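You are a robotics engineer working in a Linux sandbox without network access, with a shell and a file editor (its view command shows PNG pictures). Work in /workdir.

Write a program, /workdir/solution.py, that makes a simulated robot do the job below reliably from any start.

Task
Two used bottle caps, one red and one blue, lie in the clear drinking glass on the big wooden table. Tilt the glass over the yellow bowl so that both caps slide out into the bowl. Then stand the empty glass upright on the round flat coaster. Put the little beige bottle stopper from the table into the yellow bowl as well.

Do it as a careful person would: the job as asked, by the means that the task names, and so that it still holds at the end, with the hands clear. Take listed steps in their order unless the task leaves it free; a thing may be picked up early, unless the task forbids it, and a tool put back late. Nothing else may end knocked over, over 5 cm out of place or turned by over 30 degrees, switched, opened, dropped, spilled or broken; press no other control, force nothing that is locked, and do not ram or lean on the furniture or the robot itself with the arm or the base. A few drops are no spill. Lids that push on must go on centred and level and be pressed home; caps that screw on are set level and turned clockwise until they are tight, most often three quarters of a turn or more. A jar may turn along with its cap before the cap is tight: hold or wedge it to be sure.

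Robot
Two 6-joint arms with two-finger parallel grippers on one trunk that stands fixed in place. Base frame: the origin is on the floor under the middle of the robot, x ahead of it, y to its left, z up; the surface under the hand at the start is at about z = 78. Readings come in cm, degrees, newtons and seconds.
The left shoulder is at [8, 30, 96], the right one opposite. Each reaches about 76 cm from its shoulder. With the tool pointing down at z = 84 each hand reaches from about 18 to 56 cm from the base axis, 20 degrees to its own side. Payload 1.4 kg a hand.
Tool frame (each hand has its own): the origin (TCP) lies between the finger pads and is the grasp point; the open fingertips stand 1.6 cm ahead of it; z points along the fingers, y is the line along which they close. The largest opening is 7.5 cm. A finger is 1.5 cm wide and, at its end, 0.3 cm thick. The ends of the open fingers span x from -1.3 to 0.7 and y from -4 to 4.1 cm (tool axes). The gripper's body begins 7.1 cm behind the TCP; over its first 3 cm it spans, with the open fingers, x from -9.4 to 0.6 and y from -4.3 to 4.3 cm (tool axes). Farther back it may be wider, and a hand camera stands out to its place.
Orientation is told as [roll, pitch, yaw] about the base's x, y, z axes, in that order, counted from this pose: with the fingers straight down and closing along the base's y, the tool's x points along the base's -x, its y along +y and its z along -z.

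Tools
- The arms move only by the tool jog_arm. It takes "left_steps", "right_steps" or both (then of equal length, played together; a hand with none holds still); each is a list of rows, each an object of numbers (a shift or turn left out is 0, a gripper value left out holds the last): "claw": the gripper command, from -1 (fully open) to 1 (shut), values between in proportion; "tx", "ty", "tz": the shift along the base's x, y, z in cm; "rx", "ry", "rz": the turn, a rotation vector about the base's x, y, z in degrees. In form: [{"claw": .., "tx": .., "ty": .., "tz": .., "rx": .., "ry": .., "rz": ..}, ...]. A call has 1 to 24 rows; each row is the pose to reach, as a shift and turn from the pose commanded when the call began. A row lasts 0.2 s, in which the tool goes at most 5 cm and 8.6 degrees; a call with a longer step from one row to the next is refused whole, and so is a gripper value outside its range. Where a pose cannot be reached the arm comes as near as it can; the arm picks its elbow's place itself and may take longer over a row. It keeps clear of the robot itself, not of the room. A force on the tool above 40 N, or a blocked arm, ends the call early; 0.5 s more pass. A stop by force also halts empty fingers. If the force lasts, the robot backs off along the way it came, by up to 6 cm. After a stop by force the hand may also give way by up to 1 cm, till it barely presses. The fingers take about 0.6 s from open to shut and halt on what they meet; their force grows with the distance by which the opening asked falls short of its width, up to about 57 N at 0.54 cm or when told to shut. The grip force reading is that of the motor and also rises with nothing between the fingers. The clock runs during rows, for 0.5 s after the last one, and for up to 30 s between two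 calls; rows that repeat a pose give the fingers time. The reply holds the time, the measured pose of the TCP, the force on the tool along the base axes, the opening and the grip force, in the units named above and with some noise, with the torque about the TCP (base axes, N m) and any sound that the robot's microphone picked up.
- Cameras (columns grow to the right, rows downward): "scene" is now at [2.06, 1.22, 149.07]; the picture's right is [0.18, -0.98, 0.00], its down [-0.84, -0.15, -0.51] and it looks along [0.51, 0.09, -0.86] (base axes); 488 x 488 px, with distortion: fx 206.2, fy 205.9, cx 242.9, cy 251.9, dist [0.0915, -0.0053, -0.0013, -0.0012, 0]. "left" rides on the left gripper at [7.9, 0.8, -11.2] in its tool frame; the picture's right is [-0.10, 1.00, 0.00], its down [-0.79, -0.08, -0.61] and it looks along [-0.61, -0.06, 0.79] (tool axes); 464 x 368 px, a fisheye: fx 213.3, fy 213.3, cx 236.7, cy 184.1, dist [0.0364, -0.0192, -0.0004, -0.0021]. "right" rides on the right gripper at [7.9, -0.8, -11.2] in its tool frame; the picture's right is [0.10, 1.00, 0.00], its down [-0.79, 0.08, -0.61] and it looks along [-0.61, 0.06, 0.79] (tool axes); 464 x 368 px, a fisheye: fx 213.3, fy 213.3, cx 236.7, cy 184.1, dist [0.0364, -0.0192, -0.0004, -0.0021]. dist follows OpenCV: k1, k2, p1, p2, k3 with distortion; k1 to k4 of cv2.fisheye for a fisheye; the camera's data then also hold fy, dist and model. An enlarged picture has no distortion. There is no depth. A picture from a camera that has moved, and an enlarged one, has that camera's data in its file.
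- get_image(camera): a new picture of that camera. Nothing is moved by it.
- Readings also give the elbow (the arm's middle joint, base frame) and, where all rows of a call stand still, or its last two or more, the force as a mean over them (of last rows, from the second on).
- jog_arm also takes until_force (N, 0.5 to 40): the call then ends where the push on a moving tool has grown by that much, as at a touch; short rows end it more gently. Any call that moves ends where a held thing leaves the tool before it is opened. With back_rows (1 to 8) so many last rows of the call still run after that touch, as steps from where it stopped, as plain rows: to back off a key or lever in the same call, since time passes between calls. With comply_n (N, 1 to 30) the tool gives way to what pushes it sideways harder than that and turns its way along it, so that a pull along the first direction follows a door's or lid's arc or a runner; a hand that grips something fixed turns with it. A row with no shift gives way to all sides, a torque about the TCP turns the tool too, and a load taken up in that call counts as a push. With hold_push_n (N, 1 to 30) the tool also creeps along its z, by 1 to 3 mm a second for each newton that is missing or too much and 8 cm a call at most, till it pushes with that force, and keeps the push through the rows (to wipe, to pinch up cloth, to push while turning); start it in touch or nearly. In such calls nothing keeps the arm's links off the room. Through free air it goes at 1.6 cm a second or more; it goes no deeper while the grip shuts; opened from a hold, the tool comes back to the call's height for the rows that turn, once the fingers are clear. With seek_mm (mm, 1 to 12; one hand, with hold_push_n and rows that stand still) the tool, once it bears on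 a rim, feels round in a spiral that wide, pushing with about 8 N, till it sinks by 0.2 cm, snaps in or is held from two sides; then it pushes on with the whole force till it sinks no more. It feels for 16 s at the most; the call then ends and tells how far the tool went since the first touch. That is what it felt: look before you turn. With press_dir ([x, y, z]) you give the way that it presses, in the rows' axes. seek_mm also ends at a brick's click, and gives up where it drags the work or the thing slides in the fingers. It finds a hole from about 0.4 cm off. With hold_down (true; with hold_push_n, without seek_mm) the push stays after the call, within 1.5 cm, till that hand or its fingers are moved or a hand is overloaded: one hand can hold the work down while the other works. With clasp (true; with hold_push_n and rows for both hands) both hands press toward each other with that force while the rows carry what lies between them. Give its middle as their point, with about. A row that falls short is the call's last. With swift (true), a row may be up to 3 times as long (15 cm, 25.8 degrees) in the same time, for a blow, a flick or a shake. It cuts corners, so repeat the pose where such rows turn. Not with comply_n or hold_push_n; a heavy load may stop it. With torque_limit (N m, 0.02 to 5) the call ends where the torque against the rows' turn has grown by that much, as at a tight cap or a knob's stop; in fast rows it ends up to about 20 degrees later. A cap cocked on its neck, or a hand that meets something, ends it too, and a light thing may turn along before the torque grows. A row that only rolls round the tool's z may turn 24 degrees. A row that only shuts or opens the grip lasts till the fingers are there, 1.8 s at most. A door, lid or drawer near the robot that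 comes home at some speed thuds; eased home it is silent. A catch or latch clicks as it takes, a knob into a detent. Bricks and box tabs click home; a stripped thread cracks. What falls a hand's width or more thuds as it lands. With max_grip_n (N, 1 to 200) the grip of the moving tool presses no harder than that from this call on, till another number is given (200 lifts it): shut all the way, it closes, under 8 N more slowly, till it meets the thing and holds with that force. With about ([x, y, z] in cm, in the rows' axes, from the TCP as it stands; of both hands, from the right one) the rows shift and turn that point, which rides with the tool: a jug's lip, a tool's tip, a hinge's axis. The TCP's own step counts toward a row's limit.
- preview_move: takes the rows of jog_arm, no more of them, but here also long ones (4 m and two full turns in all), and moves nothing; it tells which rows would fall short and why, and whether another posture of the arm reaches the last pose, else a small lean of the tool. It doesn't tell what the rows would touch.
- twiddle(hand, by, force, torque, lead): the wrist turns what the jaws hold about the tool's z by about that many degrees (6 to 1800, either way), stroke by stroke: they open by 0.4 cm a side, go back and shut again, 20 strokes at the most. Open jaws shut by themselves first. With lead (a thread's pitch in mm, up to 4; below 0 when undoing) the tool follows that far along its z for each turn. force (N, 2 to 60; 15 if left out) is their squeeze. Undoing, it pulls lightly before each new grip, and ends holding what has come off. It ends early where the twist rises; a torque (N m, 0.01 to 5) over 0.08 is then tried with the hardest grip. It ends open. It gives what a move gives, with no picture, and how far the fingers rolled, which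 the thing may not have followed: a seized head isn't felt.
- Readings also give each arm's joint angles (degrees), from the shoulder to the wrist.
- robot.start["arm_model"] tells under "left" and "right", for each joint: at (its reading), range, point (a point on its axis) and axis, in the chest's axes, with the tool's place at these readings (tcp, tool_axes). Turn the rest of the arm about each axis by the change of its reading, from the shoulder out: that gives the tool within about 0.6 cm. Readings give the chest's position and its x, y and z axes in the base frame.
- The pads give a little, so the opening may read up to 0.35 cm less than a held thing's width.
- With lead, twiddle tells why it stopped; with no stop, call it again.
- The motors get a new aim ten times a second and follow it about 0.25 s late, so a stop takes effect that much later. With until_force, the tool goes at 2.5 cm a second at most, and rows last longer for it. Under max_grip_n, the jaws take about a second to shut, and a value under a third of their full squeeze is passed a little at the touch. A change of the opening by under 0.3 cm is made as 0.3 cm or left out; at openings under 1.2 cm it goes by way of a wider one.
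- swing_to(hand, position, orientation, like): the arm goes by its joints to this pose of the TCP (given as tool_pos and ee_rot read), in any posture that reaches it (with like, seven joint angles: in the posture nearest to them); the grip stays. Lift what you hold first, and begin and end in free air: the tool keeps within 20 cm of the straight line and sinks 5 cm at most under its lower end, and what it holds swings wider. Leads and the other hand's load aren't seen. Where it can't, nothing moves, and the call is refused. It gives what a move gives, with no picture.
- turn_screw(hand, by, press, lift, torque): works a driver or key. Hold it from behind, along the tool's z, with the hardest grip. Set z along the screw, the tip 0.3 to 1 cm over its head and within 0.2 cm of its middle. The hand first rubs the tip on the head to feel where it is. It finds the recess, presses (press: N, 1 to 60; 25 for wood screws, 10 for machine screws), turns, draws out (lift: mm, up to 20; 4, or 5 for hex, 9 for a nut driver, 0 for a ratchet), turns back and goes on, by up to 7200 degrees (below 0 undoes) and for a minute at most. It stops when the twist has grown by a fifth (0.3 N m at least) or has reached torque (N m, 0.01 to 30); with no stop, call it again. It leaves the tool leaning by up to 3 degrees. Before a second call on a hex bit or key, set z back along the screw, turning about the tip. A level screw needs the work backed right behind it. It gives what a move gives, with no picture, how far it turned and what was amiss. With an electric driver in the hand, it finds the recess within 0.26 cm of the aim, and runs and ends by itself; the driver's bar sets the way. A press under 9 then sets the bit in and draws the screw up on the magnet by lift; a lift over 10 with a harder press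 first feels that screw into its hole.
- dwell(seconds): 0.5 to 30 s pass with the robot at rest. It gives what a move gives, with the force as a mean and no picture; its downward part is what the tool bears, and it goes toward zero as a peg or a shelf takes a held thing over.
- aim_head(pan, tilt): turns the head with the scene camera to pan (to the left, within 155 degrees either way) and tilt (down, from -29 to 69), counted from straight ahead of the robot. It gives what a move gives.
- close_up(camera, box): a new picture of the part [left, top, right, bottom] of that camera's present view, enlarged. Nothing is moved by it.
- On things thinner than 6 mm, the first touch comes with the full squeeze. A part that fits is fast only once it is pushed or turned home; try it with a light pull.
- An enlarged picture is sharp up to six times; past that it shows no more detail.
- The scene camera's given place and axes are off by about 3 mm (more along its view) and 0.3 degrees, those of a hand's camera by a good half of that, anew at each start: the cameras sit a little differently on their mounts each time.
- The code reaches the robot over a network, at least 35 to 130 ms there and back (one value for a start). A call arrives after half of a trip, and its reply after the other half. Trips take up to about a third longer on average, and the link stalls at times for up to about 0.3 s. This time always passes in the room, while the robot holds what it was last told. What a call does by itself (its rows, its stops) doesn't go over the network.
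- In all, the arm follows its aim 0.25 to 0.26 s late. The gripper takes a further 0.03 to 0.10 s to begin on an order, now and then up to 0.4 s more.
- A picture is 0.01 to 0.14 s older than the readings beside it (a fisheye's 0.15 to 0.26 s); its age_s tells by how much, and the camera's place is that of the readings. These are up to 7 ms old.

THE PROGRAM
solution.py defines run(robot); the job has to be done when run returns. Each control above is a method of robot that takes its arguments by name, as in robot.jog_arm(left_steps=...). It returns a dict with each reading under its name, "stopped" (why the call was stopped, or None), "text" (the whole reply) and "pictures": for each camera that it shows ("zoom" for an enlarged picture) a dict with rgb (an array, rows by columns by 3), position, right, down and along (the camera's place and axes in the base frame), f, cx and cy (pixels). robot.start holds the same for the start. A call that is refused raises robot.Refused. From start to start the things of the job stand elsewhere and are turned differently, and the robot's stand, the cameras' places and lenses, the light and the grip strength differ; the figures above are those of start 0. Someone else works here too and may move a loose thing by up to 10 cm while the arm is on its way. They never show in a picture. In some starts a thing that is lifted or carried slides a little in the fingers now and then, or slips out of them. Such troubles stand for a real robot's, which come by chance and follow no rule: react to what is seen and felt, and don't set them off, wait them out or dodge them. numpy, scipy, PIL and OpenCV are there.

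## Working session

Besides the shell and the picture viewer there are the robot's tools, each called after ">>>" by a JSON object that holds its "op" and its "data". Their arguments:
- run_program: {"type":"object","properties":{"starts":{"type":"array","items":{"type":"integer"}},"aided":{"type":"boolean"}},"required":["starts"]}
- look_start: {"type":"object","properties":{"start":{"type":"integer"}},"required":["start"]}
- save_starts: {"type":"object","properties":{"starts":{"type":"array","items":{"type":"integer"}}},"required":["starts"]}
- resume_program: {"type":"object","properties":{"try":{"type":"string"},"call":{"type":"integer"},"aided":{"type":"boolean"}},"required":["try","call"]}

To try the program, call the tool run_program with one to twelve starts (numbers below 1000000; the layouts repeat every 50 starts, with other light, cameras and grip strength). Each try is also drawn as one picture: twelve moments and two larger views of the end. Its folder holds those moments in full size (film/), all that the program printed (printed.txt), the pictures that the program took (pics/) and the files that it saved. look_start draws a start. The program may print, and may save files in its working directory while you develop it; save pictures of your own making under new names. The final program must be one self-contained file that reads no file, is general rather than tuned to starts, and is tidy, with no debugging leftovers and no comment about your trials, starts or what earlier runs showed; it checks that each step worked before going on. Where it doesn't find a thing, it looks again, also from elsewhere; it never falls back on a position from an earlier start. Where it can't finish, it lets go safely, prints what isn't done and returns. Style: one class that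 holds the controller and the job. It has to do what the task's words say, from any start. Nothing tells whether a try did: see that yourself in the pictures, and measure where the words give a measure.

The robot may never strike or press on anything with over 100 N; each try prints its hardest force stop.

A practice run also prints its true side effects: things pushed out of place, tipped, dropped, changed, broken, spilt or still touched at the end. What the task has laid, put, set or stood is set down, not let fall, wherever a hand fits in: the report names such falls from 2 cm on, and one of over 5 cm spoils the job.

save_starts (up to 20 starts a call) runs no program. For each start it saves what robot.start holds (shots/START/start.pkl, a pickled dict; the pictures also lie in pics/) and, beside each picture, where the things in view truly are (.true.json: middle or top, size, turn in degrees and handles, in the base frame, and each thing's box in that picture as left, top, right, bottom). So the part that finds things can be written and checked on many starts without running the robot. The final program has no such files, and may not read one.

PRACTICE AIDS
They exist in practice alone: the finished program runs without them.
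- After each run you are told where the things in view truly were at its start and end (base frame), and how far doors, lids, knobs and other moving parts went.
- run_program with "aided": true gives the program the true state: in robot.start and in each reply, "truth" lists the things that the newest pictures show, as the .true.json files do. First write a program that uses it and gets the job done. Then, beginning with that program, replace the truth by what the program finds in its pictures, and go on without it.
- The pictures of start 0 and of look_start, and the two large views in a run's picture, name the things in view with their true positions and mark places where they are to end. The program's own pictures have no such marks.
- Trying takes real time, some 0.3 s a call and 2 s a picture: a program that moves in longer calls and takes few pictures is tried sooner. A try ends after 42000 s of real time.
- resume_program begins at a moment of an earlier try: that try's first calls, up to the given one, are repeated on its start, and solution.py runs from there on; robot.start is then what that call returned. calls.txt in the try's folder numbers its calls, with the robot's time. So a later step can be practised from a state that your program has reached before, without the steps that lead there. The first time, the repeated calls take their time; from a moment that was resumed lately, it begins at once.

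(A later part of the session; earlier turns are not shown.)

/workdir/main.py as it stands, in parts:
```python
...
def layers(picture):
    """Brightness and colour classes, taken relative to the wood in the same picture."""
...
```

```bash
cd /workdir && sed -n 800,1200p main.py
```

```text
    def sight(self, hand):
        """Take a picture with the hand's camera and learn from it where the hand truly is."""
        picture = self.prepared(self.robot.get_image(camera=hand)["pictures"][hand])
        read = self.read_pose(hand)
        mount = np.linalg.inv(read) @ picture["pose"]
        picture["pose"] = self.pose(hand) @ mount
        found = register(self.pattern, picture)
        picture["sure"] = False
        if found is not None:
            error = difference(read, found @ np.linalg.inv(mount))
            if np.linalg.norm(error[:3]) < 4 and np.linalg.norm(error[3:]) < 14:
                self.error[hand] = error
                picture.update(pose=found, sure=True)
        return picture

    def look(self, hand, name):
        """The place and direction of a thing now, by the hand's camera or the head's; or None.

        A thing that is partly hidden can't be measured, but may be recognised where it was.
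        """
        last, lay = self.places[name], self.lying[name]
        picture = self.sight(hand)
        if picture["sure"] and name != "glass":
            score, place, direction = find(picture, name, last, 12, lay is not None)
            measured, recognised, near = (0.5, 0.1, 2.0) if name == "bowl" else (FOUND[name], 0.3, 0.6)
            if score > measured:
                return place, direction
            if score > recognised and np.linalg.norm(place - last) < near:
                return last, lay
        overhead = self.close_up(last + [0, 0, SOLIDS[name][2] / 2], 14)
        score, place, direction = find(overhead, name, last, 12, lay is not None)
        if score > FOUND[name]:
            return place, direction
        return (last, None) if name == "glass" and glass_is_at(picture, last) else None

    def follow_up(self, hand, name, way, hidden):
        """Look for a thing from a station and note its place; tell whether a new plan is needed.

        `hidden` gathers the stations from which it can't be seen though it has not moved.
        """
        last, lay = self.places[name], self.lying[name]
        found = self.look(hand, name)
        if found is None and way not in hidden:
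            self.survey()
            self.require(name)
            if np.linalg.norm(self.places[name] - last) < 1.0:
                hidden.add(way)
            return True
        if found is not None:
            self.places[name], self.lying[name] = found
        lies = self.lying[name]
        turned = lay != lies and (None in (lay, lies) or abs((lies - lay + 45) % 90 - 45) > 20)
        if turned or np.linalg.norm(self.places[name] - last) > 1.2:
            self.rise(hand)
            return True
        return False

    def require(self, *names):
        missing = [name for name in names if name not in self.places]
        if missing:
            raise RuntimeError("not found: " + ", ".join(missing))

    # ------------------------------------------------------------ planning

    def choose(self, hand, name, options, gap, wanted=3.0):
        """The cheapest of (cost, pose) whose stations the arm reaches with room to spare, or None."""
        best, least = None, np.inf
        for cost, pose in sorted(options, key=lambda option: option[0]):
            stations = [station(pose, way) for way in WAYS[name].values()]
            if cost < least and all(self.solve(hand, s, 3) is not None for s in stations):
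                room = min(self.clearance(apply(s, hand_points(gap)), [name, "coaster"]) for s in stations)
                cost += 2.5 * max(0.0, wanted - room)
                if room > 0.6 and cost < least:
                    best, least = pose, cost
        return best

    def swings(self, hand, place):
        """Level frames at a place, turned from the arm's own direction, each with its cost."""
        outward = place[:2] - self.arm[hand]["base"][:2]
        bearing = np.degrees(np.arctan2(outward[1], outward[0]))
        return [(abs(swing) / 25, shift(*place) @ turn("z", bearing + swing)) for swing in range(-90, 91, 6)]

    def plan(self, hand, name, place, holds, direction=None):
        """The tool's pose for having a thing at place in one of these holds, or None.

        A thing that lies in a direction is taken across or along it.
        """
        frames = self.swings(hand, place)
        if direction is not None:
            frames = [(cost, frame) for cost, frame in frames if abs((facing(frame) - direction + 45) % 90 - 45) < 7]
        options = [(cost + 1.2 * rank, frame @ np.linalg.inv(hold))
                   for cost, frame in frames for rank, hold in enumerate(holds)]
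        return self.choose(hand, name, options, GRIPS[name][0])

    def plan_grip(self, hand, name):
        direction = self.lying[name]
        return self.plan(hand, name, self.places[name], HOLDS[name] if direction is None else LYING_HOLDS, direction)

    def plan_into_bowl(self, hand):
        """The tool's pose with the held thing on the bowl's floor, as steep as the arm reaches."""
        name, options = self.held[hand], []
        points = apply(self.hold[hand], solid_points(name))
        for (cost, frame), pitch, ahead, drop in itertools.product(
                self.swings(hand, self.places["bowl"])[10:-10], range(68, 32, -5),
                (0.0, 0.8, -0.8, -1.6), (0.0, 0.5, 1.0, 1.6, 2.4)):
            pose = frame @ shift(ahead) @ turn("y", 90 + pitch) @ shift(*-points.mean(axis=0))
            pose[2, 3] += TABLE + BOWL_FLOOR + drop - apply(pose, points)[:, 2].min()
            if apply(pose, hand_points(0.0))[:, 2].min() > TABLE + BOWL_FLOOR + 0.2:
                options.append((cost + (68 - pitch) / 20 + abs(ahead) / 2 + 2 * drop, pose))
        return self.choose(hand, name, options, round(self.width[hand] + 1.5, 1), 1.6)

    def free_spots(self, name):
        """Places between the arms with room for a thing, the roomiest and most central first."""
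        spots = [np.array([x, y, TABLE]) for x in np.arange(41.0, 60.0, 3) for y in np.arange(-15.0, 16.0, 3)]
        room = [min(self.clearance(spot + solid_points(name)), 6.0) for spot in spots]
        order = np.argsort([np.linalg.norm(s[:2] - [49, 0]) / 5 - r for s, r in zip(spots, room)])
        return [spots[k] for k in order if room[k] > 1.5]

    # ------------------------------------------------------------ taking and putting

    def approach(self, hand, name, target, planner, ways, gap=None):
        """Go through the stations of planner()'s pose, planning anew when the target has moved.

        Gives that pose as corrected by the last look, or None where the planner finds none.
        """
        hidden = set()
        for _ in range(8):
            pose = planner()
            if pose is None:
                return None
            for way in ways:
                if way == "above":
                    self.travel(hand, station(pose, WAYS[name][way]), gap)
                else:
                    self.line(hand, station(pose, WAYS[name][way]))
                if target is None:
                    self.sight(hand)
                    continue
                last = self.places[target]
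                if self.follow_up(hand, target, way, hidden):
                    break
                pose = shift(*self.places[target] - last) @ pose
            else:
                return pose
        raise RuntimeError(f"the {target} doesn't stay where it was seen")

    def take(self, name, goal):
        """Grip and lift a thing with the hand nearest to the goal that reaches it; give that hand."""
        self.require(name, goal)
        opening, force, narrowest, widest = GRIPS[name]
        for hand in sorted(HANDS, key=lambda h: np.linalg.norm(self.places[goal] - self.arm[h]["base"])):
            pose = self.approach(hand, name, name, lambda: self.plan_grip(hand, name),
                                 ("above", "before", "close"), opening)
            if pose is not None:
                break
            self.park(hand)
        else:
            raise RuntimeError(f"the {name} is out of reach")
        self.line(hand, station(pose, WAYS[name]["near"]), 1.0)
        self.settle(hand, station(pose, WAYS[name]["near"]), 0.3)
        self.line(hand, pose, 0.7)
        self.sight(hand)
        self.align(hand, pose, 0.25)
        self.set_fingers(hand, 0.0, max_grip_n=force)
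        if not narrowest < self.gap(hand) < widest:
            self.let_go(hand, name, opening)
            raise RuntimeError(f"the {hand} hand missed the {name}")
        self.hold[hand] = np.linalg.inv(self.pose(hand)) @ shift(*self.places.pop(name)) @ turn("z", facing(pose))
        self.hold[hand][1, 3] = 0.0
        self.held[hand], self.width[hand] = name, self.gap(hand)
        self.rise(hand)
        return hand

    def put(self, hand, target, planner):
        """Set the held thing down with the tool at planner()'s pose; tell whether there was one."""
        name = self.held[hand]
        pose = self.approach(hand, name, target, planner, ("above", "over"))
        if pose is None:
            return False
        self.align(hand, station(pose, WAYS[name]["over"]), 0.3)
        self.touch_down(hand, pose, 0.3 if target == "bowl" else 2.5)
        if target != "bowl":
            self.places[name] = (pose @ self.hold[hand])[:3, 3]
        self.let_go(hand, name, OPENING if name == "glass" else self.width[hand] + 1.5)
        return True

    def touch_down(self, hand, rest, beyond):
        """Lower the held thing in small steps until the hand no longer follows."""
        heights = [self.pose(hand)[2, 3] - rest[2, 3]]
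        for aim in np.arange(heights[0] - 0.3, -beyond, -0.3):
            self.through_poses(hand, [shift(z=aim) @ rest])
            heights.append(self.pose(hand)[2, 3] - rest[2, 3])
            behind = heights[-1] - aim
            stalled = len(heights) > 2 and heights[-3] - heights[-1] < 0.22
            if stalled and behind > (0.4 if heights[-1] < 0.5 else 1.0):
                break

    def let_go(self, hand, name, opening):
        """Open the fingers and draw the hand off the thing."""
        self.held[hand] = None
        self.set_fingers(hand, opening)
        self.line(hand, station(self.pose(hand), WAYS[name]["before"]), 1.0)
        self.rise(hand)

    def set_aside(self, hand):
        """Stand the held thing on the table, if possible where the other hand can take it too."""
        name, other = self.held[hand], HANDS[1 - HANDS.index(hand)]
        for shared, spot in itertools.product((True, False), self.free_spots(name)):
            if shared and self.plan(other, name, spot, HOLDS[name][:1]) is None:
                continue
            if self.put(hand, None, lambda: self.plan(hand, name, spot, [self.hold[hand]])):
                return
        raise RuntimeError(f"no room to stand the {name} on the table")

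    # ------------------------------------------------------------ pouring

    def pour_pose(self, hand, side, azimuth, tilt, above=0.0):
        """The tool's pose with the glass tilted over the bowl, as low as the hand allows.

        The glass tips towards azimuth, over the point of its lip that lies `side` degrees round
        from the one farthest from the hand.
        """
        _, radius, height = SOLIDS["glass"]
        lip = self.hold[hand] @ turn("z", side) @ shift(radius, 0, height)
        pose = (shift(*self.places["bowl"]) @ turn("z", azimuth) @ shift(-POUR_LEAD)
                @ turn("y", tilt) @ np.linalg.inv(lip))
        points = apply(pose, self.load_points(hand))
        floor = np.full(len(points), TABLE + above)
        for name, place in self.places.items():
            apart = np.linalg.norm(points[:, :2] - place[:2], axis=1) - SOLIDS[name][1]
            floor = np.maximum(floor, place[2] + SOLIDS[name][2] - 3 * np.maximum(apart - 1.5, 0))
        return shift(z=(floor + 1.7 - points[:, 2]).max()) @ pose

    def plan_pour(self, hand, deepest):
        """The side and azimuth of the lowest pour that the arm can do to this tilt, or None."""
        start, options = self.joints(hand), []
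        for side, azimuth in itertools.product(range(-70, 71, 10), range(0, 360, 10)):
            path = []
            for tilt in (deepest, 98, 80, POUR_START):
                pose = self.pour_pose(hand, side, azimuth, tilt, 7.0 * (tilt == POUR_START))
                q = self.solve(hand, pose, 3)
                if q is None:
                    break
                links = np.array([link[:3, 3] for link in self.chain(hand, q)[:3]])
                if min(self.clearance(links), links[:, 2].min() - TABLE) < 6.5:
                    break
                path.append((q, apply(pose @ self.hold[hand], [0, 0, SOLIDS["glass"][2]])[2]))
            else:
                leeway = min(min(self.leeway(hand, q), (q[2] - self.arm[hand]["bend"] - 6) / 3) for q, _ in path)
                cost = (path[1][1] + 0.25 * max(0.0, 10 - leeway) + (abs(side) / 50) ** 3
                        + abs(path[-1][0] - start).max() / 60)
                options.append((cost, side, azimuth, [q for q, _ in path[::-1]]))
        for _, side, azimuth, path in sorted(options, key=lambda option: option[0])[:12]:
            on_the_way = [tilt_of(self.pose_at(hand, q) @ self.hold[hand]) for q in np.linspace(start, path[0], 12)]
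            if max(on_the_way) < POUR_START + 10 and self.allowed(hand, [start] + path):
                return side, azimuth
        return None

    def allowed(self, hand, corners):
        """Whether the robot would follow this path by the joints without falling short."""
        start = self.chain(hand, self.command[hand])[3]
        path = [q for a, b in zip(corners, corners[1:]) for q in np.linspace(a, b, 6)[1:]]
        rows = [as_row(difference(start, self.chain(hand, q)[3])) for q in path]
        return "fall short" not in self.robot.preview_move(**{hand + "_steps": rows})["text"]

    def caps_in_glass(self, hand):
        """Whether the hand's camera shows a cap at the bottom of the held glass."""
        picture = self.sight(hand)
        bottom = silhouette(picture, apply(self.pose(hand) @ self.hold[hand], solid_points("glass", 4)[:48]))
        bottom &= ~silhouette(picture, self.places["bowl"] + solid_points("bowl") * [0.8, 0.8, 0.7])
        return max((picture[COLOUR[cap]] & bottom).sum() for cap in CAPS) > 60

    def pour(self, hand):
        """Tilt the held glass over the bowl until it is empty; tell whether this hand can."""
        tilts, hidden = [116, 110, 105], set()
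        for _ in range(8):
            for deepest in tilts:
                choice = self.plan_pour(hand, deepest)
                if choice:
                    break
            else:
                return False
            self.travel(hand, self.pour_pose(hand, *choice, POUR_START, 7.5))
            if self.follow_up(hand, "bowl", "above", hidden):
                continue
            self.line(hand, shift(z=0.8) @ self.pour_pose(hand, *choice, 72), 1.0)
            if self.follow_up(hand, "bowl", "over", hidden):
                continue
            self.align(hand, self.pour_pose(hand, *choice, 72), 0.5)
            path = [self.pour_pose(hand, *choice, tilt) for tilt in np.arange(74, deepest + 1, 1.5)]
            self.through_poses(hand, path)
            self.state = self.robot.dwell(seconds=1.0)
            self.through_poses(hand, [shift(z=0.8) @ pose for pose in path[::-2]])
            self.line(hand, self.pour_pose(hand, *choice, POUR_START, 7.5))
            if not self.caps_in_glass(hand):
                return True
            tilts = [min(deepest + 14, 140), deepest + 7, deepest]
        raise RuntimeError("the glass is not emptied over the bowl")

    # ------------------------------------------------------------ the job

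    def empty_glass(self):
        hand = self.take("glass", "bowl")
        self.emptied = self.pour(hand)
        if self.emptied:
            self.stand_glass(hand)
        else:
            self.set_aside(hand)

    def stand_glass(self, hand=None):
        def planner():
            top = self.places["coaster"] + [0, 0, SOLIDS["coaster"][2]]
            return self.plan(hand, "glass", top, [self.hold[hand]])

        self.require("coaster")
        hand = hand or self.take("glass", "coaster")
        if not self.put(hand, "coaster", planner):
            self.set_aside(hand)

    def put_into_bowl(self, name):
        hand = self.take(name, "bowl")
        if not self.put(hand, "bowl", lambda: self.plan_into_bowl(hand)):
            self.set_aside(hand)

    def glass_on_coaster(self):
        """Whether the rim is where it would be with the glass in the coaster's middle; notes its place if near."""
        if not {"glass", "coaster"} <= set(self.places):
            return False
        rim = self.places["glass"] + [0, 0, SOLIDS["glass"][2]]
        foot = through(self.view, rim, rim[2] + SOLIDS["coaster"][2]) - [0, 0, SOLIDS["glass"][2]]
        off = np.linalg.norm(foot[:2] - self.places["coaster"][:2])
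        if off < SOLIDS["coaster"][0]:
            self.places["glass"] = foot
        return off < 1.5

    def open_steps(self):
        """What the last survey shows as not done, in order: what is amiss, and the step that mends it."""
        steps = []
        if not self.emptied:
            steps.append(("the caps are not poured out", self.empty_glass))
        if not self.glass_on_coaster():
            steps.append(("the glass does not stand on the coaster", self.stand_glass))
        for name in [cap for cap in CAPS if cap in self.places] + ["cork"]:
            if name not in self.in_bowl:
                steps.append((f"the {name} is not in the bowl", functools.partial(self.put_into_bowl, name)))
        return steps

    def free_hands(self):
        """After a mishap: set down what is still held, and open the fingers clear of the things."""
        for hand in HANDS:
            self.rise(hand)
            if self.held[hand]:
                self.set_aside(hand)
            elif self.gap(hand) < OPENING - 0.5:
                self.set_fingers(hand, OPENING)

    def attempt(self, step):
        """Do a step and tell whether it ran through."""
        try:
            step()
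            return True
        except (RuntimeError, self.robot.Refused) as mishap:
            print(f"Mishap: {mishap}")
            return False

    def run(self):
        steps = []
        for rounds_left in range(12, -1, -1):
            if not self.attempt(self.survey):
                self.attempt(self.free_hands)
                continue
            steps = self.open_steps()
            if not steps or not rounds_left:
                break
            if not self.attempt(steps[0][1]):
                self.attempt(self.free_hands)
        for amiss, _ in steps:
            print(f"Not done: {amiss}.")
        for cap in CAPS:
            if self.emptied and cap not in self.in_bowl and cap not in self.places:
                print(f"Not confirmed: the {cap} is not seen in the bowl.")
        if not steps:
            print("The glass stands empty on the coaster, and the cork is in the bowl.")


def run(robot):
    Job(robot).run()
```

```bash
cd /workdir && cp main.py solution.py && cat devwrap.py && cat mk.sh && ls runs | tail -30
```

```text
import pickle as _pk, traceback as _tb
_out=open('trace.txt','w')
def _f(a):
    if isinstance(a,np.ndarray):
        if a.shape==(4,4): return 'P'+str(a[:3,3].round(2).tolist())
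        return str(a.round(2).tolist()) if a.size<8 else 'arr'
    if isinstance(a,(tuple,list)): return '('+','.join(_f(x) for x in a[:6])+')'
    if isinstance(a,dict): return 'pic' if 'rgb' in a else '{'+','.join(k+':'+_f(v) for k,v in a.items())+'}'
    if isinstance(a,(float,np.floating)): return f'{a:.2f}'
    return 'fn' if callable(a) else str(a)
class _Rec:
    def __init__(s,r): s._r=r; s.start=r.start; s.Refused=r.Refused; s.log=[('start',r.start,r.start)]; s.st=r.start; s.T={}; s.job=None
    def __getattr__(s,n):
        def call(**k):
            r=getattr(s._r,n)(**k)
            if 'left_tool_pos' in r: s.st=r
            r2=dict(r); r2['args']=k
            if s.job is not None: r2['job']=_pk.loads(_pk.dumps({a:getattr(s.job,a) for a in('error','held','hold','places','width')}))
            s.log.append((k.get('camera',n) if n=='get_image' else n,r2,s.st))
            ex=[l for l in r['text'].split('\n') if 'reach' in l or 'sound' in l or 'short' in l or 'heard' in l]
            if r.get('stopped') or (ex and n!='preview_move') or 'short' in r['text']: print(len(s.log)-1,'!!',n,r.get('stopped'),ex,file=_out)
            for t in r.get('truth',[]):
                o=s.T.get(t['name']); 
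                if 'cap' in t['name'] or 'bread' in t['name']: continue
                if o is None or np.linalg.norm(np.subtract(o,t['centre']))>0.4: print(len(s.log)-1,'   truth',t['name'],t['centre'],t.get('tilt'),file=_out); s.T[t['name']]=t['centre']
            return r
        return call
def run(robot):
    rec=_Rec(robot); job=Job(rec); rec.job=job
    def wrap(o,n,extra=None,pre=False):
        fn=getattr(o,n) if o is job else o[n]
        def w(*a,**k):
            if pre: print(len(rec.log)-1,'>>',n,*[_f(x) for x in a],file=_out)
            r=fn(*a,**k)
            if not pre or extra: print(len(rec.log)-1,'  ',n,*[_f(x) for x in a],'->',_f(r),extra(a,r) if extra else '',file=_out)
            return r
        if o is job: setattr(o,n,w)
        else: o[n]=w
    for n in TRACE_PRE:
        if hasattr(job,n): wrap(job,n,pre=True)
    wrap(job,'survey',lambda a,r:_f(job.places)+str(job.in_bowl)+str({k:v for k,v in job.lying.items() if v is not None}),True)
    wrap(job,'sight',lambda a,r:f"{r['sure']} {_f(job.error[a[0]])} gap {job.gap(a[0])}")
    wrap(job,'align',lambda a,r:_f(difference(a[1],job.pose(a[0]))))
    wrap(job,'touch_down',lambda a,r:_f(difference(a[1],job.pose(a[0]))))
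    for n in TRACE_POST:
        if hasattr(job,n): wrap(job,n)
    for n in TRACE_FN:
        if n in globals(): wrap(globals(),n)
    try: job.run()
    except Exception: _tb.print_exc(file=_out); print(_tb.format_exc().strip().split('\n')[-1])
    finally: _out.flush(); _pk.dump(rec.log,open('log.pkl','wb'))
TRACE_PRE=['take','put','pour','set_aside','let_go','approach','search','free_hands']
TRACE_POST=['plan_pour','caps_in_glass','look','plan_into_bowl','glass_on_coaster']
TRACE_FN=['glass_is_at']
cat main.py devwrap.py > solution.py
012_start103
012_start107
012_start112
012_start117
012_start122
012_start124
013_start102
013_start104
013_start105
013_start106
013_start108
013_start109
013_start110
013_start111
013_start113
013_start16
013_start20
013_start24
014_start150
014_start151
014_start152
014_start153
014_start154
014_start155
014_start156
014_start158
014_start160
014_start162
014_start163
014_start164
```

>>> {"op": "run_program", "data": {"starts": [150,151,152,153,154,155,156,157,158,159,160,161]}}

```text
start 150: the program ran to its end; ended at 184 s after 127 calls; force stops 0; side effects: none; picture: runs/015_start150/film.png
truly, at the start (base frame, cm): ribbed glass middle [51.0, 0.0, 82.7], turned 90.0 degrees; enamel bowl middle [59.2, 20.1, 81.1], turned 83.0 degrees; cork coaster middle [63.5, -20.1, 78.3], turned 62.0 degrees; cork middle [44.3, 19.3, 79.9], turned -72.0 degrees
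truly, at the end (base frame, cm): ribbed glass middle [64.8, -19.9, 83.3], turned 55.0 degrees; enamel bowl middle [59.2, 20.1, 81.1], turned 83.0 degrees; used crown cap middle [59.6, 19.9, 78.7], turned 150.0 degrees; used crown cap middle [61.6, 17.8, 79.2], turned 76.0 degrees; cork coaster middle [63.5, -20.1, 78.3], turned 62.0 degrees; cork middle [56.7, 21.4, 79.9], turned -75.0 degrees
The glass stands empty on the coaster, and the cork is in the bowl.

start 151: the program ran to its end; ended at 133 s after 80 calls; force stops 0; side effects: none; picture: runs/015_start151/film.png
truly, at the start (base frame, cm): ribbed glass middle [51.0, 0.0, 82.7], turned 90.0 degrees; enamel bowl middle [59.5, 30.0, 81.1], turned 97.0 degrees; cork coaster middle [56.7, -14.9, 78.3], turned -83.0 degrees; cork middle [44.8, 3.5, 79.9], turned -66.0 degrees
truly, at the end (base frame, cm): ribbed glass middle [57.2, -15.3, 83.3], turned 77.0 degrees; enamel bowl middle [59.5, 30.0, 81.1], turned 97.0 degrees; used crown cap middle [61.2, 28.3, 78.7], turned -88.0 degrees; used crown cap middle [61.6, 31.6, 78.7], turned -156.0 degrees; cork coaster middle [56.7, -14.9, 78.3], turned -83.0 degrees; cork middle [59.3, 30.0, 80.3], turned -32.0 degrees
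The glass stands empty on the coaster, and the cork is in the bowl.

start 152: the program ran to its end; ended at 188 s after 132 calls; force stops 0; side effects: none; picture: runs/015_start152/film.png
truly, at the start (base frame, cm): ribbed glass middle [51.0, -5.0, 82.7], turned 90.0 degrees; enamel bowl middle [59.6, 27.6, 81.1], turned -115.0 degrees; cork coaster middle [47.9, -37.6, 78.3], turned 51.0 degrees; cork middle [53.0, 4.3, 79.9], turned -37.0 degrees
truly, at the end (base frame, cm): ribbed glass middle [48.5, -37.8, 83.3], turned 52.0 degrees; enamel bowl middle [59.6, 27.6, 81.1], turned -115.0 degrees; used crown cap middle [60.2, 30.1, 78.7], turned -122.0 degrees; used crown cap middle [62.3, 27.4, 78.7], turned -68.0 degrees; cork coaster middle [47.9, -37.6, 78.3], turned 51.0 degrees; cork middle [59.4, 27.6, 80.3], turned -11.0 degrees
The glass stands empty on the coaster, and the cork is in the bowl.

start 153: the program ran to its end; ended at 138 s after 89 calls; force stops 0; side effects: none; picture: runs/015_start153/film.png
truly, at the start (base frame, cm): ribbed glass middle [51.0, 0.0, 82.7], turned 90.0 degrees; enamel bowl middle [52.3, 22.7, 81.1], turned -50.0 degrees; cork coaster middle [49.6, -17.6, 78.3], turned 108.0 degrees; cork middle [42.5, 6.0, 79.9], turned -156.0 degrees
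truly, at the end (base frame, cm): ribbed glass middle [49.7, -18.2, 83.3], turned 22.0 degrees; enamel bowl middle [52.3, 22.7, 81.1], turned -50.0 degrees; used crown cap middle [50.0, 23.3, 78.7], turned -77.0 degrees; used crown cap middle [52.7, 20.5, 78.7], turned -80.0 degrees; cork coaster middle [49.6, -17.6, 78.3], turned 108.0 degrees; cork middle [53.9, 23.9, 79.5], turned -72.0 degrees
The glass stands empty on the coaster, and the cork is in the bowl.

start 154: the program ran to its end; ended at 195 s after 129 calls; force stops 0; side effects: none; picture: runs/015_start154/film.png
truly, at the start (base frame, cm): ribbed glass middle [56.0, 0.0, 82.7], turned 90.0 degrees; enamel bowl middle [60.8, 15.8, 81.1], turned -15.0 degrees; cork coaster middle [52.3, -29.8, 78.3], turned 49.0 degrees; cork middle [48.7, 15.4, 79.9], turned 12.0 degrees
truly, at the end (base frame, cm): ribbed glass middle [52.9, -29.9, 83.3], turned 42.0 degrees; enamel bowl middle [60.8, 15.8, 81.1], turned -15.0 degrees; used crown cap middle [60.4, 14.0, 78.7], turned -177.0 degrees; used crown cap middle [59.0, 16.5, 78.7], turned -126.0 degrees; cork coaster middle [52.3, -29.8, 78.3], turned 49.0 degrees; cork middle [62.7, 16.9, 79.5], turned -82.0 degrees
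The glass stands empty on the coaster, and the cork is in the bowl.

start 155: the program ran to its end; ended at 188 s after 127 calls; force stops 0; side effects: none; picture: runs/015_start155/film.png
truly, at the start (base frame, cm): ribbed glass middle [51.0, 0.0, 82.7], turned 90.0 degrees; enamel bowl middle [66.5, 22.0, 81.1], turned -76.0 degrees; cork coaster middle [43.5, -31.2, 78.3], turned 115.0 degrees; cork middle [40.6, 16.1, 79.9], turned 83.0 degrees
truly, at the end (base frame, cm): ribbed glass middle [44.0, -31.3, 83.3], turned 54.0 degrees; enamel bowl middle [66.5, 22.0, 81.1], turned -76.0 degrees; cork coaster middle [43.5, -31.2, 78.3], turned 115.0 degrees; cork middle [66.8, 21.8, 80.3], turned 97.0 degrees
The glass stands empty on the coaster, and the cork is in the bowl.

start 156: the program ran to its end; ended at 132 s after 83 calls; force stops 0; side effects: none; picture: runs/015_start156/film.png
truly, at the start (base frame, cm): ribbed glass middle [51.0, 5.0, 82.7], turned 90.0 degrees; enamel bowl middle [59.1, 19.5, 81.1], turned -110.0 degrees; cork coaster middle [50.0, -7.4, 78.3], turned 18.0 degrees; cork middle [42.4, 8.6, 79.9], turned -79.0 degrees
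truly, at the end (base frame, cm): ribbed glass middle [50.4, -7.6, 83.3], turned 79.0 degrees; enamel bowl middle [59.1, 19.5, 81.1], turned -110.0 degrees; used crown cap middle [57.6, 18.8, 78.7], turned -113.0 degrees; used crown cap middle [61.2, 17.7, 78.7], turned -39.0 degrees; cork coaster middle [50.0, -7.4, 78.3], turned 18.0 degrees; cork middle [60.7, 20.6, 79.5], turned -77.0 degrees
The glass stands empty on the coaster, and the cork is in the bowl.

start 157: the program ran to its end; ended at 195 s after 127 calls; force stops 0; side effects: none; picture: runs/015_start157/film.png
truly, at the start (base frame, cm): ribbed glass middle [56.0, -5.0, 82.7], turned 90.0 degrees; enamel bowl middle [72.5, 22.2, 81.1], turned 119.0 degrees; cork coaster middle [49.2, -27.2, 78.3], turned 28.0 degrees; cork middle [49.6, -5.4, 79.9], turned -62.0 degrees
truly, at the end (base frame, cm): ribbed glass middle [49.9, -26.8, 83.3], turned 11.0 degrees; enamel bowl middle [72.5, 22.2, 81.1], turned 119.0 degrees; used crown cap middle [74.0, 21.3, 78.7], turned -5.0 degrees; cork coaster middle [49.2, -27.2, 78.3], turned 28.0 degrees; cork middle [71.0, 22.6, 80.1], turned -116.0 degrees
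The glass stands empty on the coaster, and the cork is in the bowl.

start 158: the program ran to its end; ended at 188 s after 124 calls; force stops 0; side effects: none; picture: runs/015_start158/film.png
truly, at the start (base frame, cm): ribbed glass middle [51.0, -5.0, 82.7], turned 90.0 degrees; enamel bowl middle [65.6, 17.4, 81.1], turned 139.0 degrees; cork coaster middle [61.8, -17.0, 78.3], turned -107.0 degrees; cork middle [43.7, 7.5, 79.9], turned -99.0 degrees
truly, at the end (base frame, cm): ribbed glass middle [62.1, -17.1, 83.3], turned 110.0 degrees; enamel bowl middle [65.6, 17.4, 81.1], turned 139.0 degrees; used crown cap middle [66.2, 14.7, 79.1], turned -96.0 degrees; used crown cap middle [68.0, 16.4, 78.7], turned 145.0 degrees; cork coaster middle [61.8, -17.0, 78.3], turned -107.0 degrees; cork middle [64.3, 17.6, 79.5], turned -116.0 degrees
The glass stands empty on the coaster, and the cork is in the bowl.

start 159: the program ran to its end; ended at 204 s after 135 calls; force stops 0; side effects: none; picture: runs/015_start159/film.png
truly, at the start (base frame, cm): ribbed glass middle [56.0, -5.0, 82.7], turned 90.0 degrees; enamel bowl middle [50.6, 11.5, 81.1], turned 20.0 degrees; cork coaster middle [68.9, -21.8, 78.3], turned 85.0 degrees; cork middle [46.7, -7.0, 79.9], turned 8.0 degrees
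truly, at the end (base frame, cm): ribbed glass middle [69.3, -21.8, 83.3], turned 71.0 degrees; enamel bowl middle [50.6, 11.5, 81.1], turned 20.0 degrees; used crown cap middle [48.7, 12.3, 78.7], turned -22.0 degrees; used crown cap middle [48.3, 9.5, 79.2], turned 156.0 degrees; cork coaster middle [68.9, -21.8, 78.3], turned 85.0 degrees; cork middle [52.6, 11.8, 79.5], turned 79.0 degrees
The glass stands empty on the coaster, and the cork is in the bowl.

start 160: the program ran to its end; ended at 139 s after 86 calls; force stops 0; side effects: none; picture: runs/015_start160/film.png
truly, at the start (base frame, cm): ribbed glass middle [51.0, 0.0, 82.7], turned 90.0 degrees; enamel bowl middle [49.4, 20.2, 81.1], turned -2.0 degrees; cork coaster middle [60.1, -14.4, 78.3], turned 63.0 degrees; cork middle [55.0, 9.7, 79.9], turned -136.0 degrees
truly, at the end (base frame, cm): ribbed glass middle [60.1, -15.0, 83.3], turned 82.0 degrees; enamel bowl middle [49.3, 20.1, 81.1], turned 2.0 degrees; used crown cap middle [49.9, 17.5, 78.7], turned 38.0 degrees; used crown cap middle [48.2, 22.5, 78.7], turned -174.0 degrees; cork coaster middle [60.1, -14.4, 78.3], turned 63.0 degrees; cork middle [49.1, 20.0, 80.3], turned -88.0 degrees
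The glass stands empty on the coaster, and the cork is in the bowl.

start 161: the program ran to its end; ended at 183 s after 122 calls; force stops 0; side effects: none; picture: runs/015_start161/film.png
truly, at the start (base frame, cm): ribbed glass middle [51.0, 0.0, 82.7], turned 90.0 degrees; enamel bowl middle [61.9, 33.2, 81.1], turned -6.0 degrees; cork coaster middle [43.9, -30.1, 78.3], turned 35.0 degrees; cork middle [43.8, -4.5, 79.9], turned -179.0 degrees
truly, at the end (base frame, cm): ribbed glass middle [44.2, -30.0, 83.3], turned 87.0 degrees; enamel bowl middle [61.9, 33.2, 81.1], turned -6.0 degrees; used crown cap middle [62.3, 34.8, 78.7], turned -41.0 degrees; used crown cap middle [63.9, 32.5, 78.7], turned 147.0 degrees; cork coaster middle [43.9, -30.1, 78.3], turned 35.0 degrees; cork middle [62.4, 33.3, 80.9], turned -132.0 degrees
The glass stands empty on the coaster, and the cork is in the bowl.
```

```bash
cd /workdir && cmp main.py solution.py && echo same && ls runs/015_start155 runs/015_start155/film && ls runs/015_start155/pics | tail -8 && cat ends.py && cat show.py
```

```text
same
runs/015_start155:
calls.txt
film
film.png
pics
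printed.txt
solution.py

runs/015_start155/film:
00_0s.png
01_10s.png
02_28s.png
03_44s.png
04_64s.png
05_76s.png
06_98s.png
07_111s.png
08_134s.png
09_150s.png
10_178s.png
11_188s.png
129_left.json
129_left.png
149_zoom.json
149_zoom.png
150_zoom.json
150_zoom.png
152_zoom.json
152_zoom.png
import sys,glob,pickle
import numpy as np,cv2,types
from main import *
from PIL import Image
ims=[]
for d in sorted(glob.glob(f'runs/{sys.argv[1]}_*'),key=lambda x:int(x.split('start')[-1])):
    log=pickle.load(open(d+'/log.pkl','rb')); b=[r['job']['places']['bowl'] for n,r,st in log if 'bowl' in r.get('job',{}).get('places',{})][-1]
    best=None
    for n,r,st in [l for l in log if l[0]=='close_up'][-4:]:
        p=r['pictures']['zoom']; p=dict(p,pose=camera_pose(p)); px=project(p,b+solid_points('bowl')*1.15)
        m=min(px.min(),488-px.max())
        if best is None or m>0 or m>best[0]: best=(m,p,px)
    m,p,px=best; c=(px.min(0)+px.max(0))/2; w=int(np.ptp(px,axis=0).max())
    im=cv2.resize(cv2.getRectSubPix(p['rgb'],(w,w),tuple(map(float,c))),(240,240),interpolation=cv2.INTER_CUBIC)
    cv2.putText(im,d.split('start')[-1],(5,20),0,0.7,(0,255,0),2); ims.append(im)
while len(ims)%6: ims.append(ims[0]*0)
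Image.fromarray(np.vstack([np.hstack(ims[i:i+6]) for i in range(0,len(ims),6)])).save('v/m0.png')
import sys
from lib import *
from PIL import Image
log=pickle.load(open(sys.argv[1]+'/log.pkl','rb')); tags=sys.argv[2].split(','); W=int(sys.argv[3]) if len(sys.argv)>3 else 4
sc=float(sys.argv[4]) if len(sys.argv)>4 else 1
ims=[]
for k,(n,r,st) in enumerate(log):
    if n in tags or str(k) in tags:
        for c in r['pictures'].values():
            im=np.zeros((488,488,3),np.uint8); a=c['rgb']; a=a[::-1,::-1] if a.shape[1]==464 else a; im[:a.shape[0],:a.shape[1]]=a
            cv2.putText(im,f'{k} {n}',(5,20),0,0.7,(0,255,0),2); ims.append(cv2.resize(im,None,fx=sc,fy=sc,interpolation=cv2.INTER_AREA))
while len(ims)%W: ims.append(ims[0]*0)
Image.fromarray(np.vstack([np.hstack(ims[i:i+W]) for i in range(0,len(ims),W)])).save('v/m0.png')
```

View /workdir/runs/015_start155/film.png

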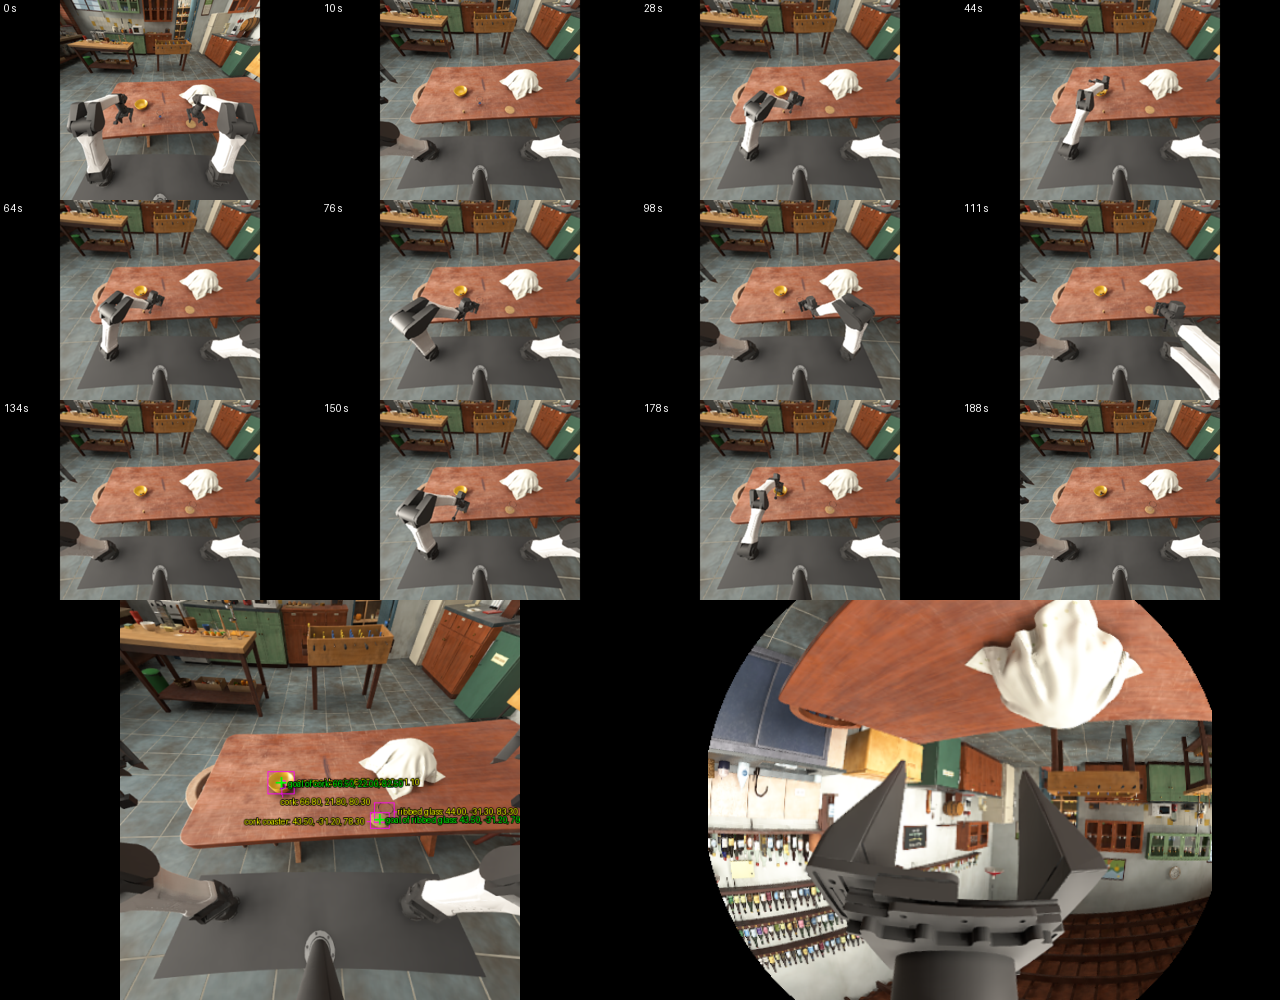

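```bash
cd /workdir && cat > ends2.py <<'EOF'
"""bowl crops from the last saved zoom pictures of plain runs: ends2.py NNN"""
import sys,glob,json
import numpy as np,cv2
from main import *
from PIL import Image
ims=[]
for d in sorted(glob.glob(f'runs/{sys.argv[1]}_*'),key=lambda x:int(x.split('start')[-1])):
    best=None
    for f in sorted(glob.glob(d+'/pics/*_zoom.png'))[-3:]:
        rgb=np.array(Image.open(f).convert('RGB')); y=layers({'rgb':rgb})['yellow']
        n,l,st,c=cv2.connectedComponentsWithStats(np.uint8(y))
        if n>1:
            k=1+st[1:,4].argmax()
            if best is None or st[k,4]>best[0]: best=(st[k,4],rgb,st[k])
    _,rgb,(x,y,w,h,_)=best; s=int(max(w,h)*1.2)
    im=cv2.resize(cv2.getRectSubPix(rgb,(s,s),(x+w/2,y+h/2)),(240,240),interpolation=cv2.INTER_CUBIC)
    cv2.putText(im,d.split('start')[-1],(5,20),0,0.7,(0,255,0),2); ims.append(im)
while len(ims)%6: ims.append(ims[0]*0)
Image.fromarray(np.vstack([np.hstack(ims[i:i+6]) for i in range(0,len(ims),6)])).save('v/m0.png')
EOF
python ends2.py 015
```

```text
(no output)
```

View /workdir/v/m0.png

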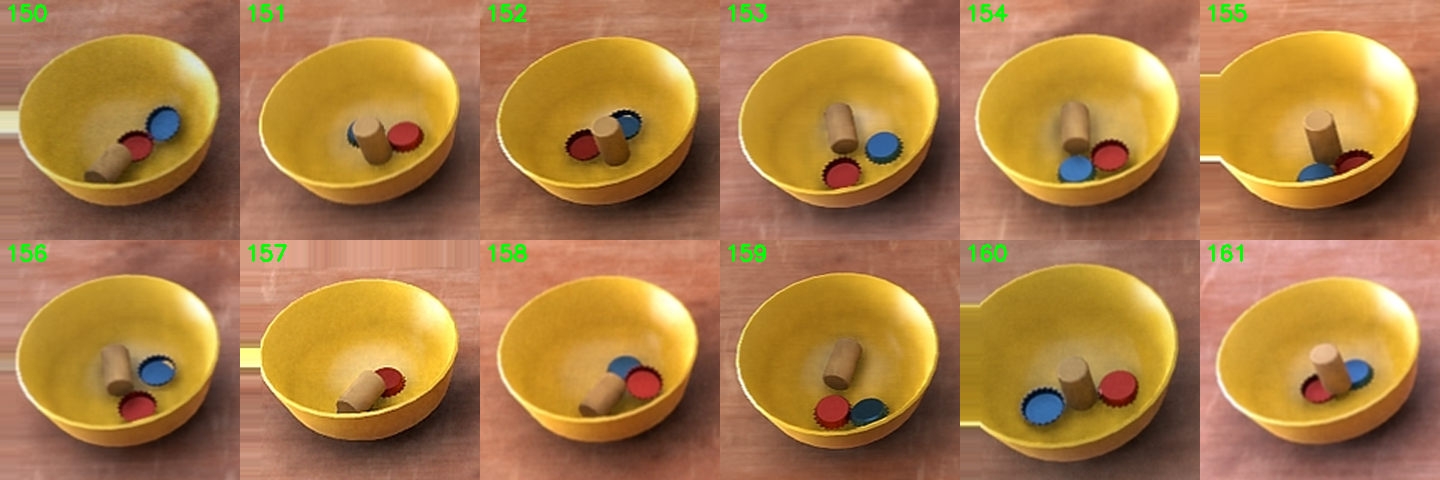

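```bash
cd /workdir && ls runs/015_start157/pics/*.png | tail -14 && python - <<'EOF'
import glob,numpy as np
from PIL import Image
fs=sorted(glob.glob('runs/015_start157/pics/*_left.png'))[-3:]
print(fs)
Image.fromarray(np.hstack([np.array(Image.open(f).convert('RGB'))[::-1,::-1] for f in fs])).save('v/m0.png')
EOF
```

```text
runs/015_start157/pics/093_right.png
runs/015_start157/pics/111_zoom.png
runs/015_start157/pics/112_zoom.png
runs/015_start157/pics/113_zoom.png
runs/015_start157/pics/117_left.png
runs/015_start157/pics/119_left.png
runs/015_start157/pics/121_left.png
runs/015_start157/pics/125_left.png
runs/015_start157/pics/130_left.png
runs/015_start157/pics/132_left.png
runs/015_start157/pics/133_zoom.png
runs/015_start157/pics/149_zoom.png
runs/015_start157/pics/150_zoom.png
runs/015_start157/pics/151_zoom.png
['runs/015_start157/pics/125_left.png', 'runs/015_start157/pics/130_left.png', 'runs/015_start157/pics/132_left.png']
```

View /workdir/v/m0.png

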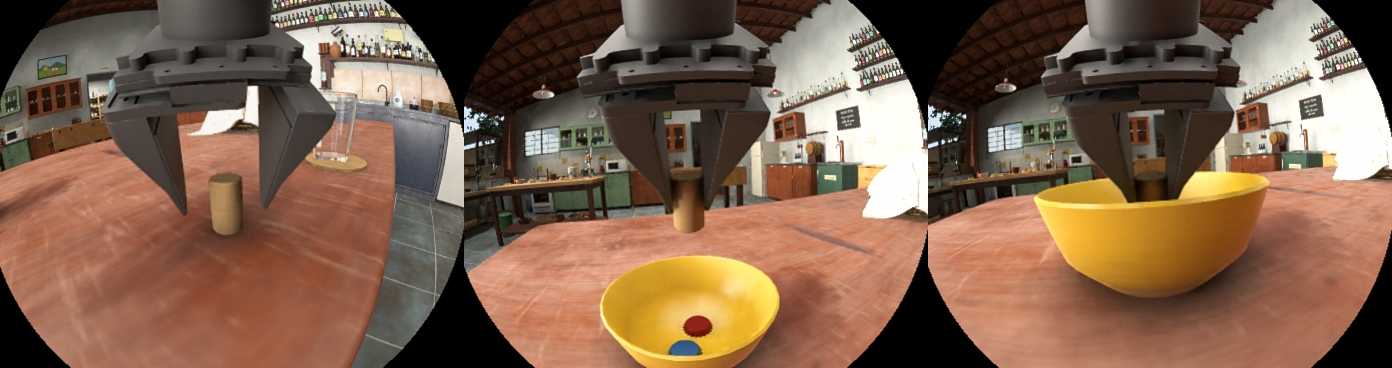

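```bash
cd /workdir && cat t36.py && python t36.py runs/013_start113 20 28 ; cat slide.py; cat lib.py | head -40
```

```text
import sys,pickle,types,glob
from main import *
np.set_printoptions(linewidth=200,suppress=True,precision=1)
d,a,b=sys.argv[1],int(sys.argv[2]),int(sys.argv[3])
log=pickle.load(open(f'runs/{d}/log.pkl','rb')); print(d); h=sys.argv[4] if len(sys.argv)>4 else 'left'
for k in range(a,min(b,len(log))):
    n,r,st=log[k]; T=[t for t in r.get('truth',[]) if 'glass' in t['name'] or 'cap' in t['name']]
    print('  ',k,n,r.get('time'),r.get(h+'_tool_pos'),r.get(h+'_ee_rot'),r.get(h+'_finger_gap'),r.get(h+'_finger_force'),r.get(h+'_ft_force'),[(t['centre'],t.get('tilt')) for t in T], r['job']['hold'][h][:3,3],r.get('stopped'))
print(log[min(b,len(log))-1][1]['text'][:400])
import sys,pickle,types,glob
from main import *
np.set_printoptions(linewidth=200,suppress=True,precision=1)
for d in sorted(glob.glob(f'runs/{sys.argv[1]}_*'),key=lambda x:int(x.split('start')[-1])):
    log=pickle.load(open(d+'/log.pkl','rb')); J=Job(types.SimpleNamespace(start=log[0][1])); T={};off=None;o=[]
    for k,(n,r,st) in enumerate(log[:-1]):
        for t in r.get('truth',[]): T[t['name'].split()[-1]]=t
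        if off is None and 'glass' in r.get('job',{}).get('places',{}): off=np.r_[r['job']['places']['glass'][:2]-T['glass']['centre'][:2],0]
        if n in HANDS and r['job']['held'][n]:
            nm=r['job']['held'][n]; j=log[k+1][1]['job']; J.state=st; J.error=j['error']; G=J.pose(n)@j['hold'][n]; t=T[nm]
            e=G[:3,:3].T@(t['centre']+off-apply(G,[0,0,SOLIDS[nm][2]/2]))
            o.append(f"{k}{n[0]}{nm[0]} {e[0]:.1f},{e[2]:.1f} t{t['tilt']-tilt_of(G):.0f}{'*' if tilt_of(G)>30 else ''} |")
    print(d.split('start')[-1],*o)
import numpy as np, cv2, pickle, json
from scipy.spatial.transform import Rotation as Rot
D=np.pi/180
R0=np.diag([-1.,1.,-1.])
def rx(a): c,s=np.cos(a*D),np.sin(a*D); return np.array([[1,0,0],[0,c,-s],[0,s,c]])
def ry(a): c,s=np.cos(a*D),np.sin(a*D); return np.array([[c,0,s],[0,1,0],[-s,0,c]])
def rz(a): c,s=np.cos(a*D),np.sin(a*D); return np.array([[c,-s,0],[s,c,0],[0,0,1]])
def rpy2R(r): return rz(r[2])@ry(r[1])@rx(r[0])@R0
def R2rpy(R): return Rot.from_matrix(R@R0).as_euler('xyz',degrees=True)
def pose(r,h): return np.array(r[h+'_tool_pos'],float), rpy2R(r[h+'_ee_rot'])
L1,L2,L3,OFF=26.40,25.23,7.38,13.74
TW=np.array([4.4,0,16.65])
LO=np.array([-148,-88,2,-88,2,-118.]);HI=np.array([173,118,175,88,178,118.])
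def fk(h,q,pts=False):
    s=1 if h=='left' else -1
    A=rz(-s*q[0]); sh=np.array([6,30*s,96.])+A@[2,0,0]
    up=np.array([0,0,1.])
    el=sh+A@ry(q[1])@up*L1
    wr=el+A@ry(q[1]+q[2]-OFF)@up*L2
    B=A@ry(q[1]+q[2]+q[3])
    W=wr+B@up*L3
    R=B@rx(-s*(q[4]-90))@rz(-s*q[5])
    p=W+R@TW
    return (p,R,(sh,el,wr,W)) if pts else (p,R)
def ik(h,p,R):
    s=1 if h=='left' else -1
    W=p-R@TW-np.array([6,30*s,96.])
    az=np.degrees(np.arctan2(W[1],W[0]))
    M=rz(-az)@R
    t=np.degrees(np.arctan2(M[0,2],M[2,2]))%360
    if t>315:t-=360
    a=-np.degrees(np.arcsin(np.clip(M[1,2],-1,1)))
    b=np.degrees(np.arctan2(M[1,0],M[1,1]))
    r=np.hypot(W[0],W[1])-2-L3*np.sin(t*D); z=W[2]-L3*np.cos(t*D)
    d=np.hypot(r,z)
    c=(d*d-L1*L1-L2*L2)/(2*L1*L2)
    if abs(c)>1: return None
    e=np.degrees(np.arccos(c))
    q2=np.degrees(np.arctan2(r,z))-np.degrees(np.arctan2(L2*np.sin(e*D),L1+L2*np.cos(e*D)))
    q3=e+OFFTraceback (most recent call last):
  File "/workdir/t36.py", line 5, in <module>
    log=pickle.load(open(f'runs/{d}/log.pkl','rb')); print(d); h=sys.argv[4] if len(sys.argv)>4 else 'left'
                    ~~~~^^^^^^^^^^^^^^^^^^^^^^^^^^
FileNotFoundError: [Errno 2] No such file or directory: 'runs/runs/013_start113/log.pkl'
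```

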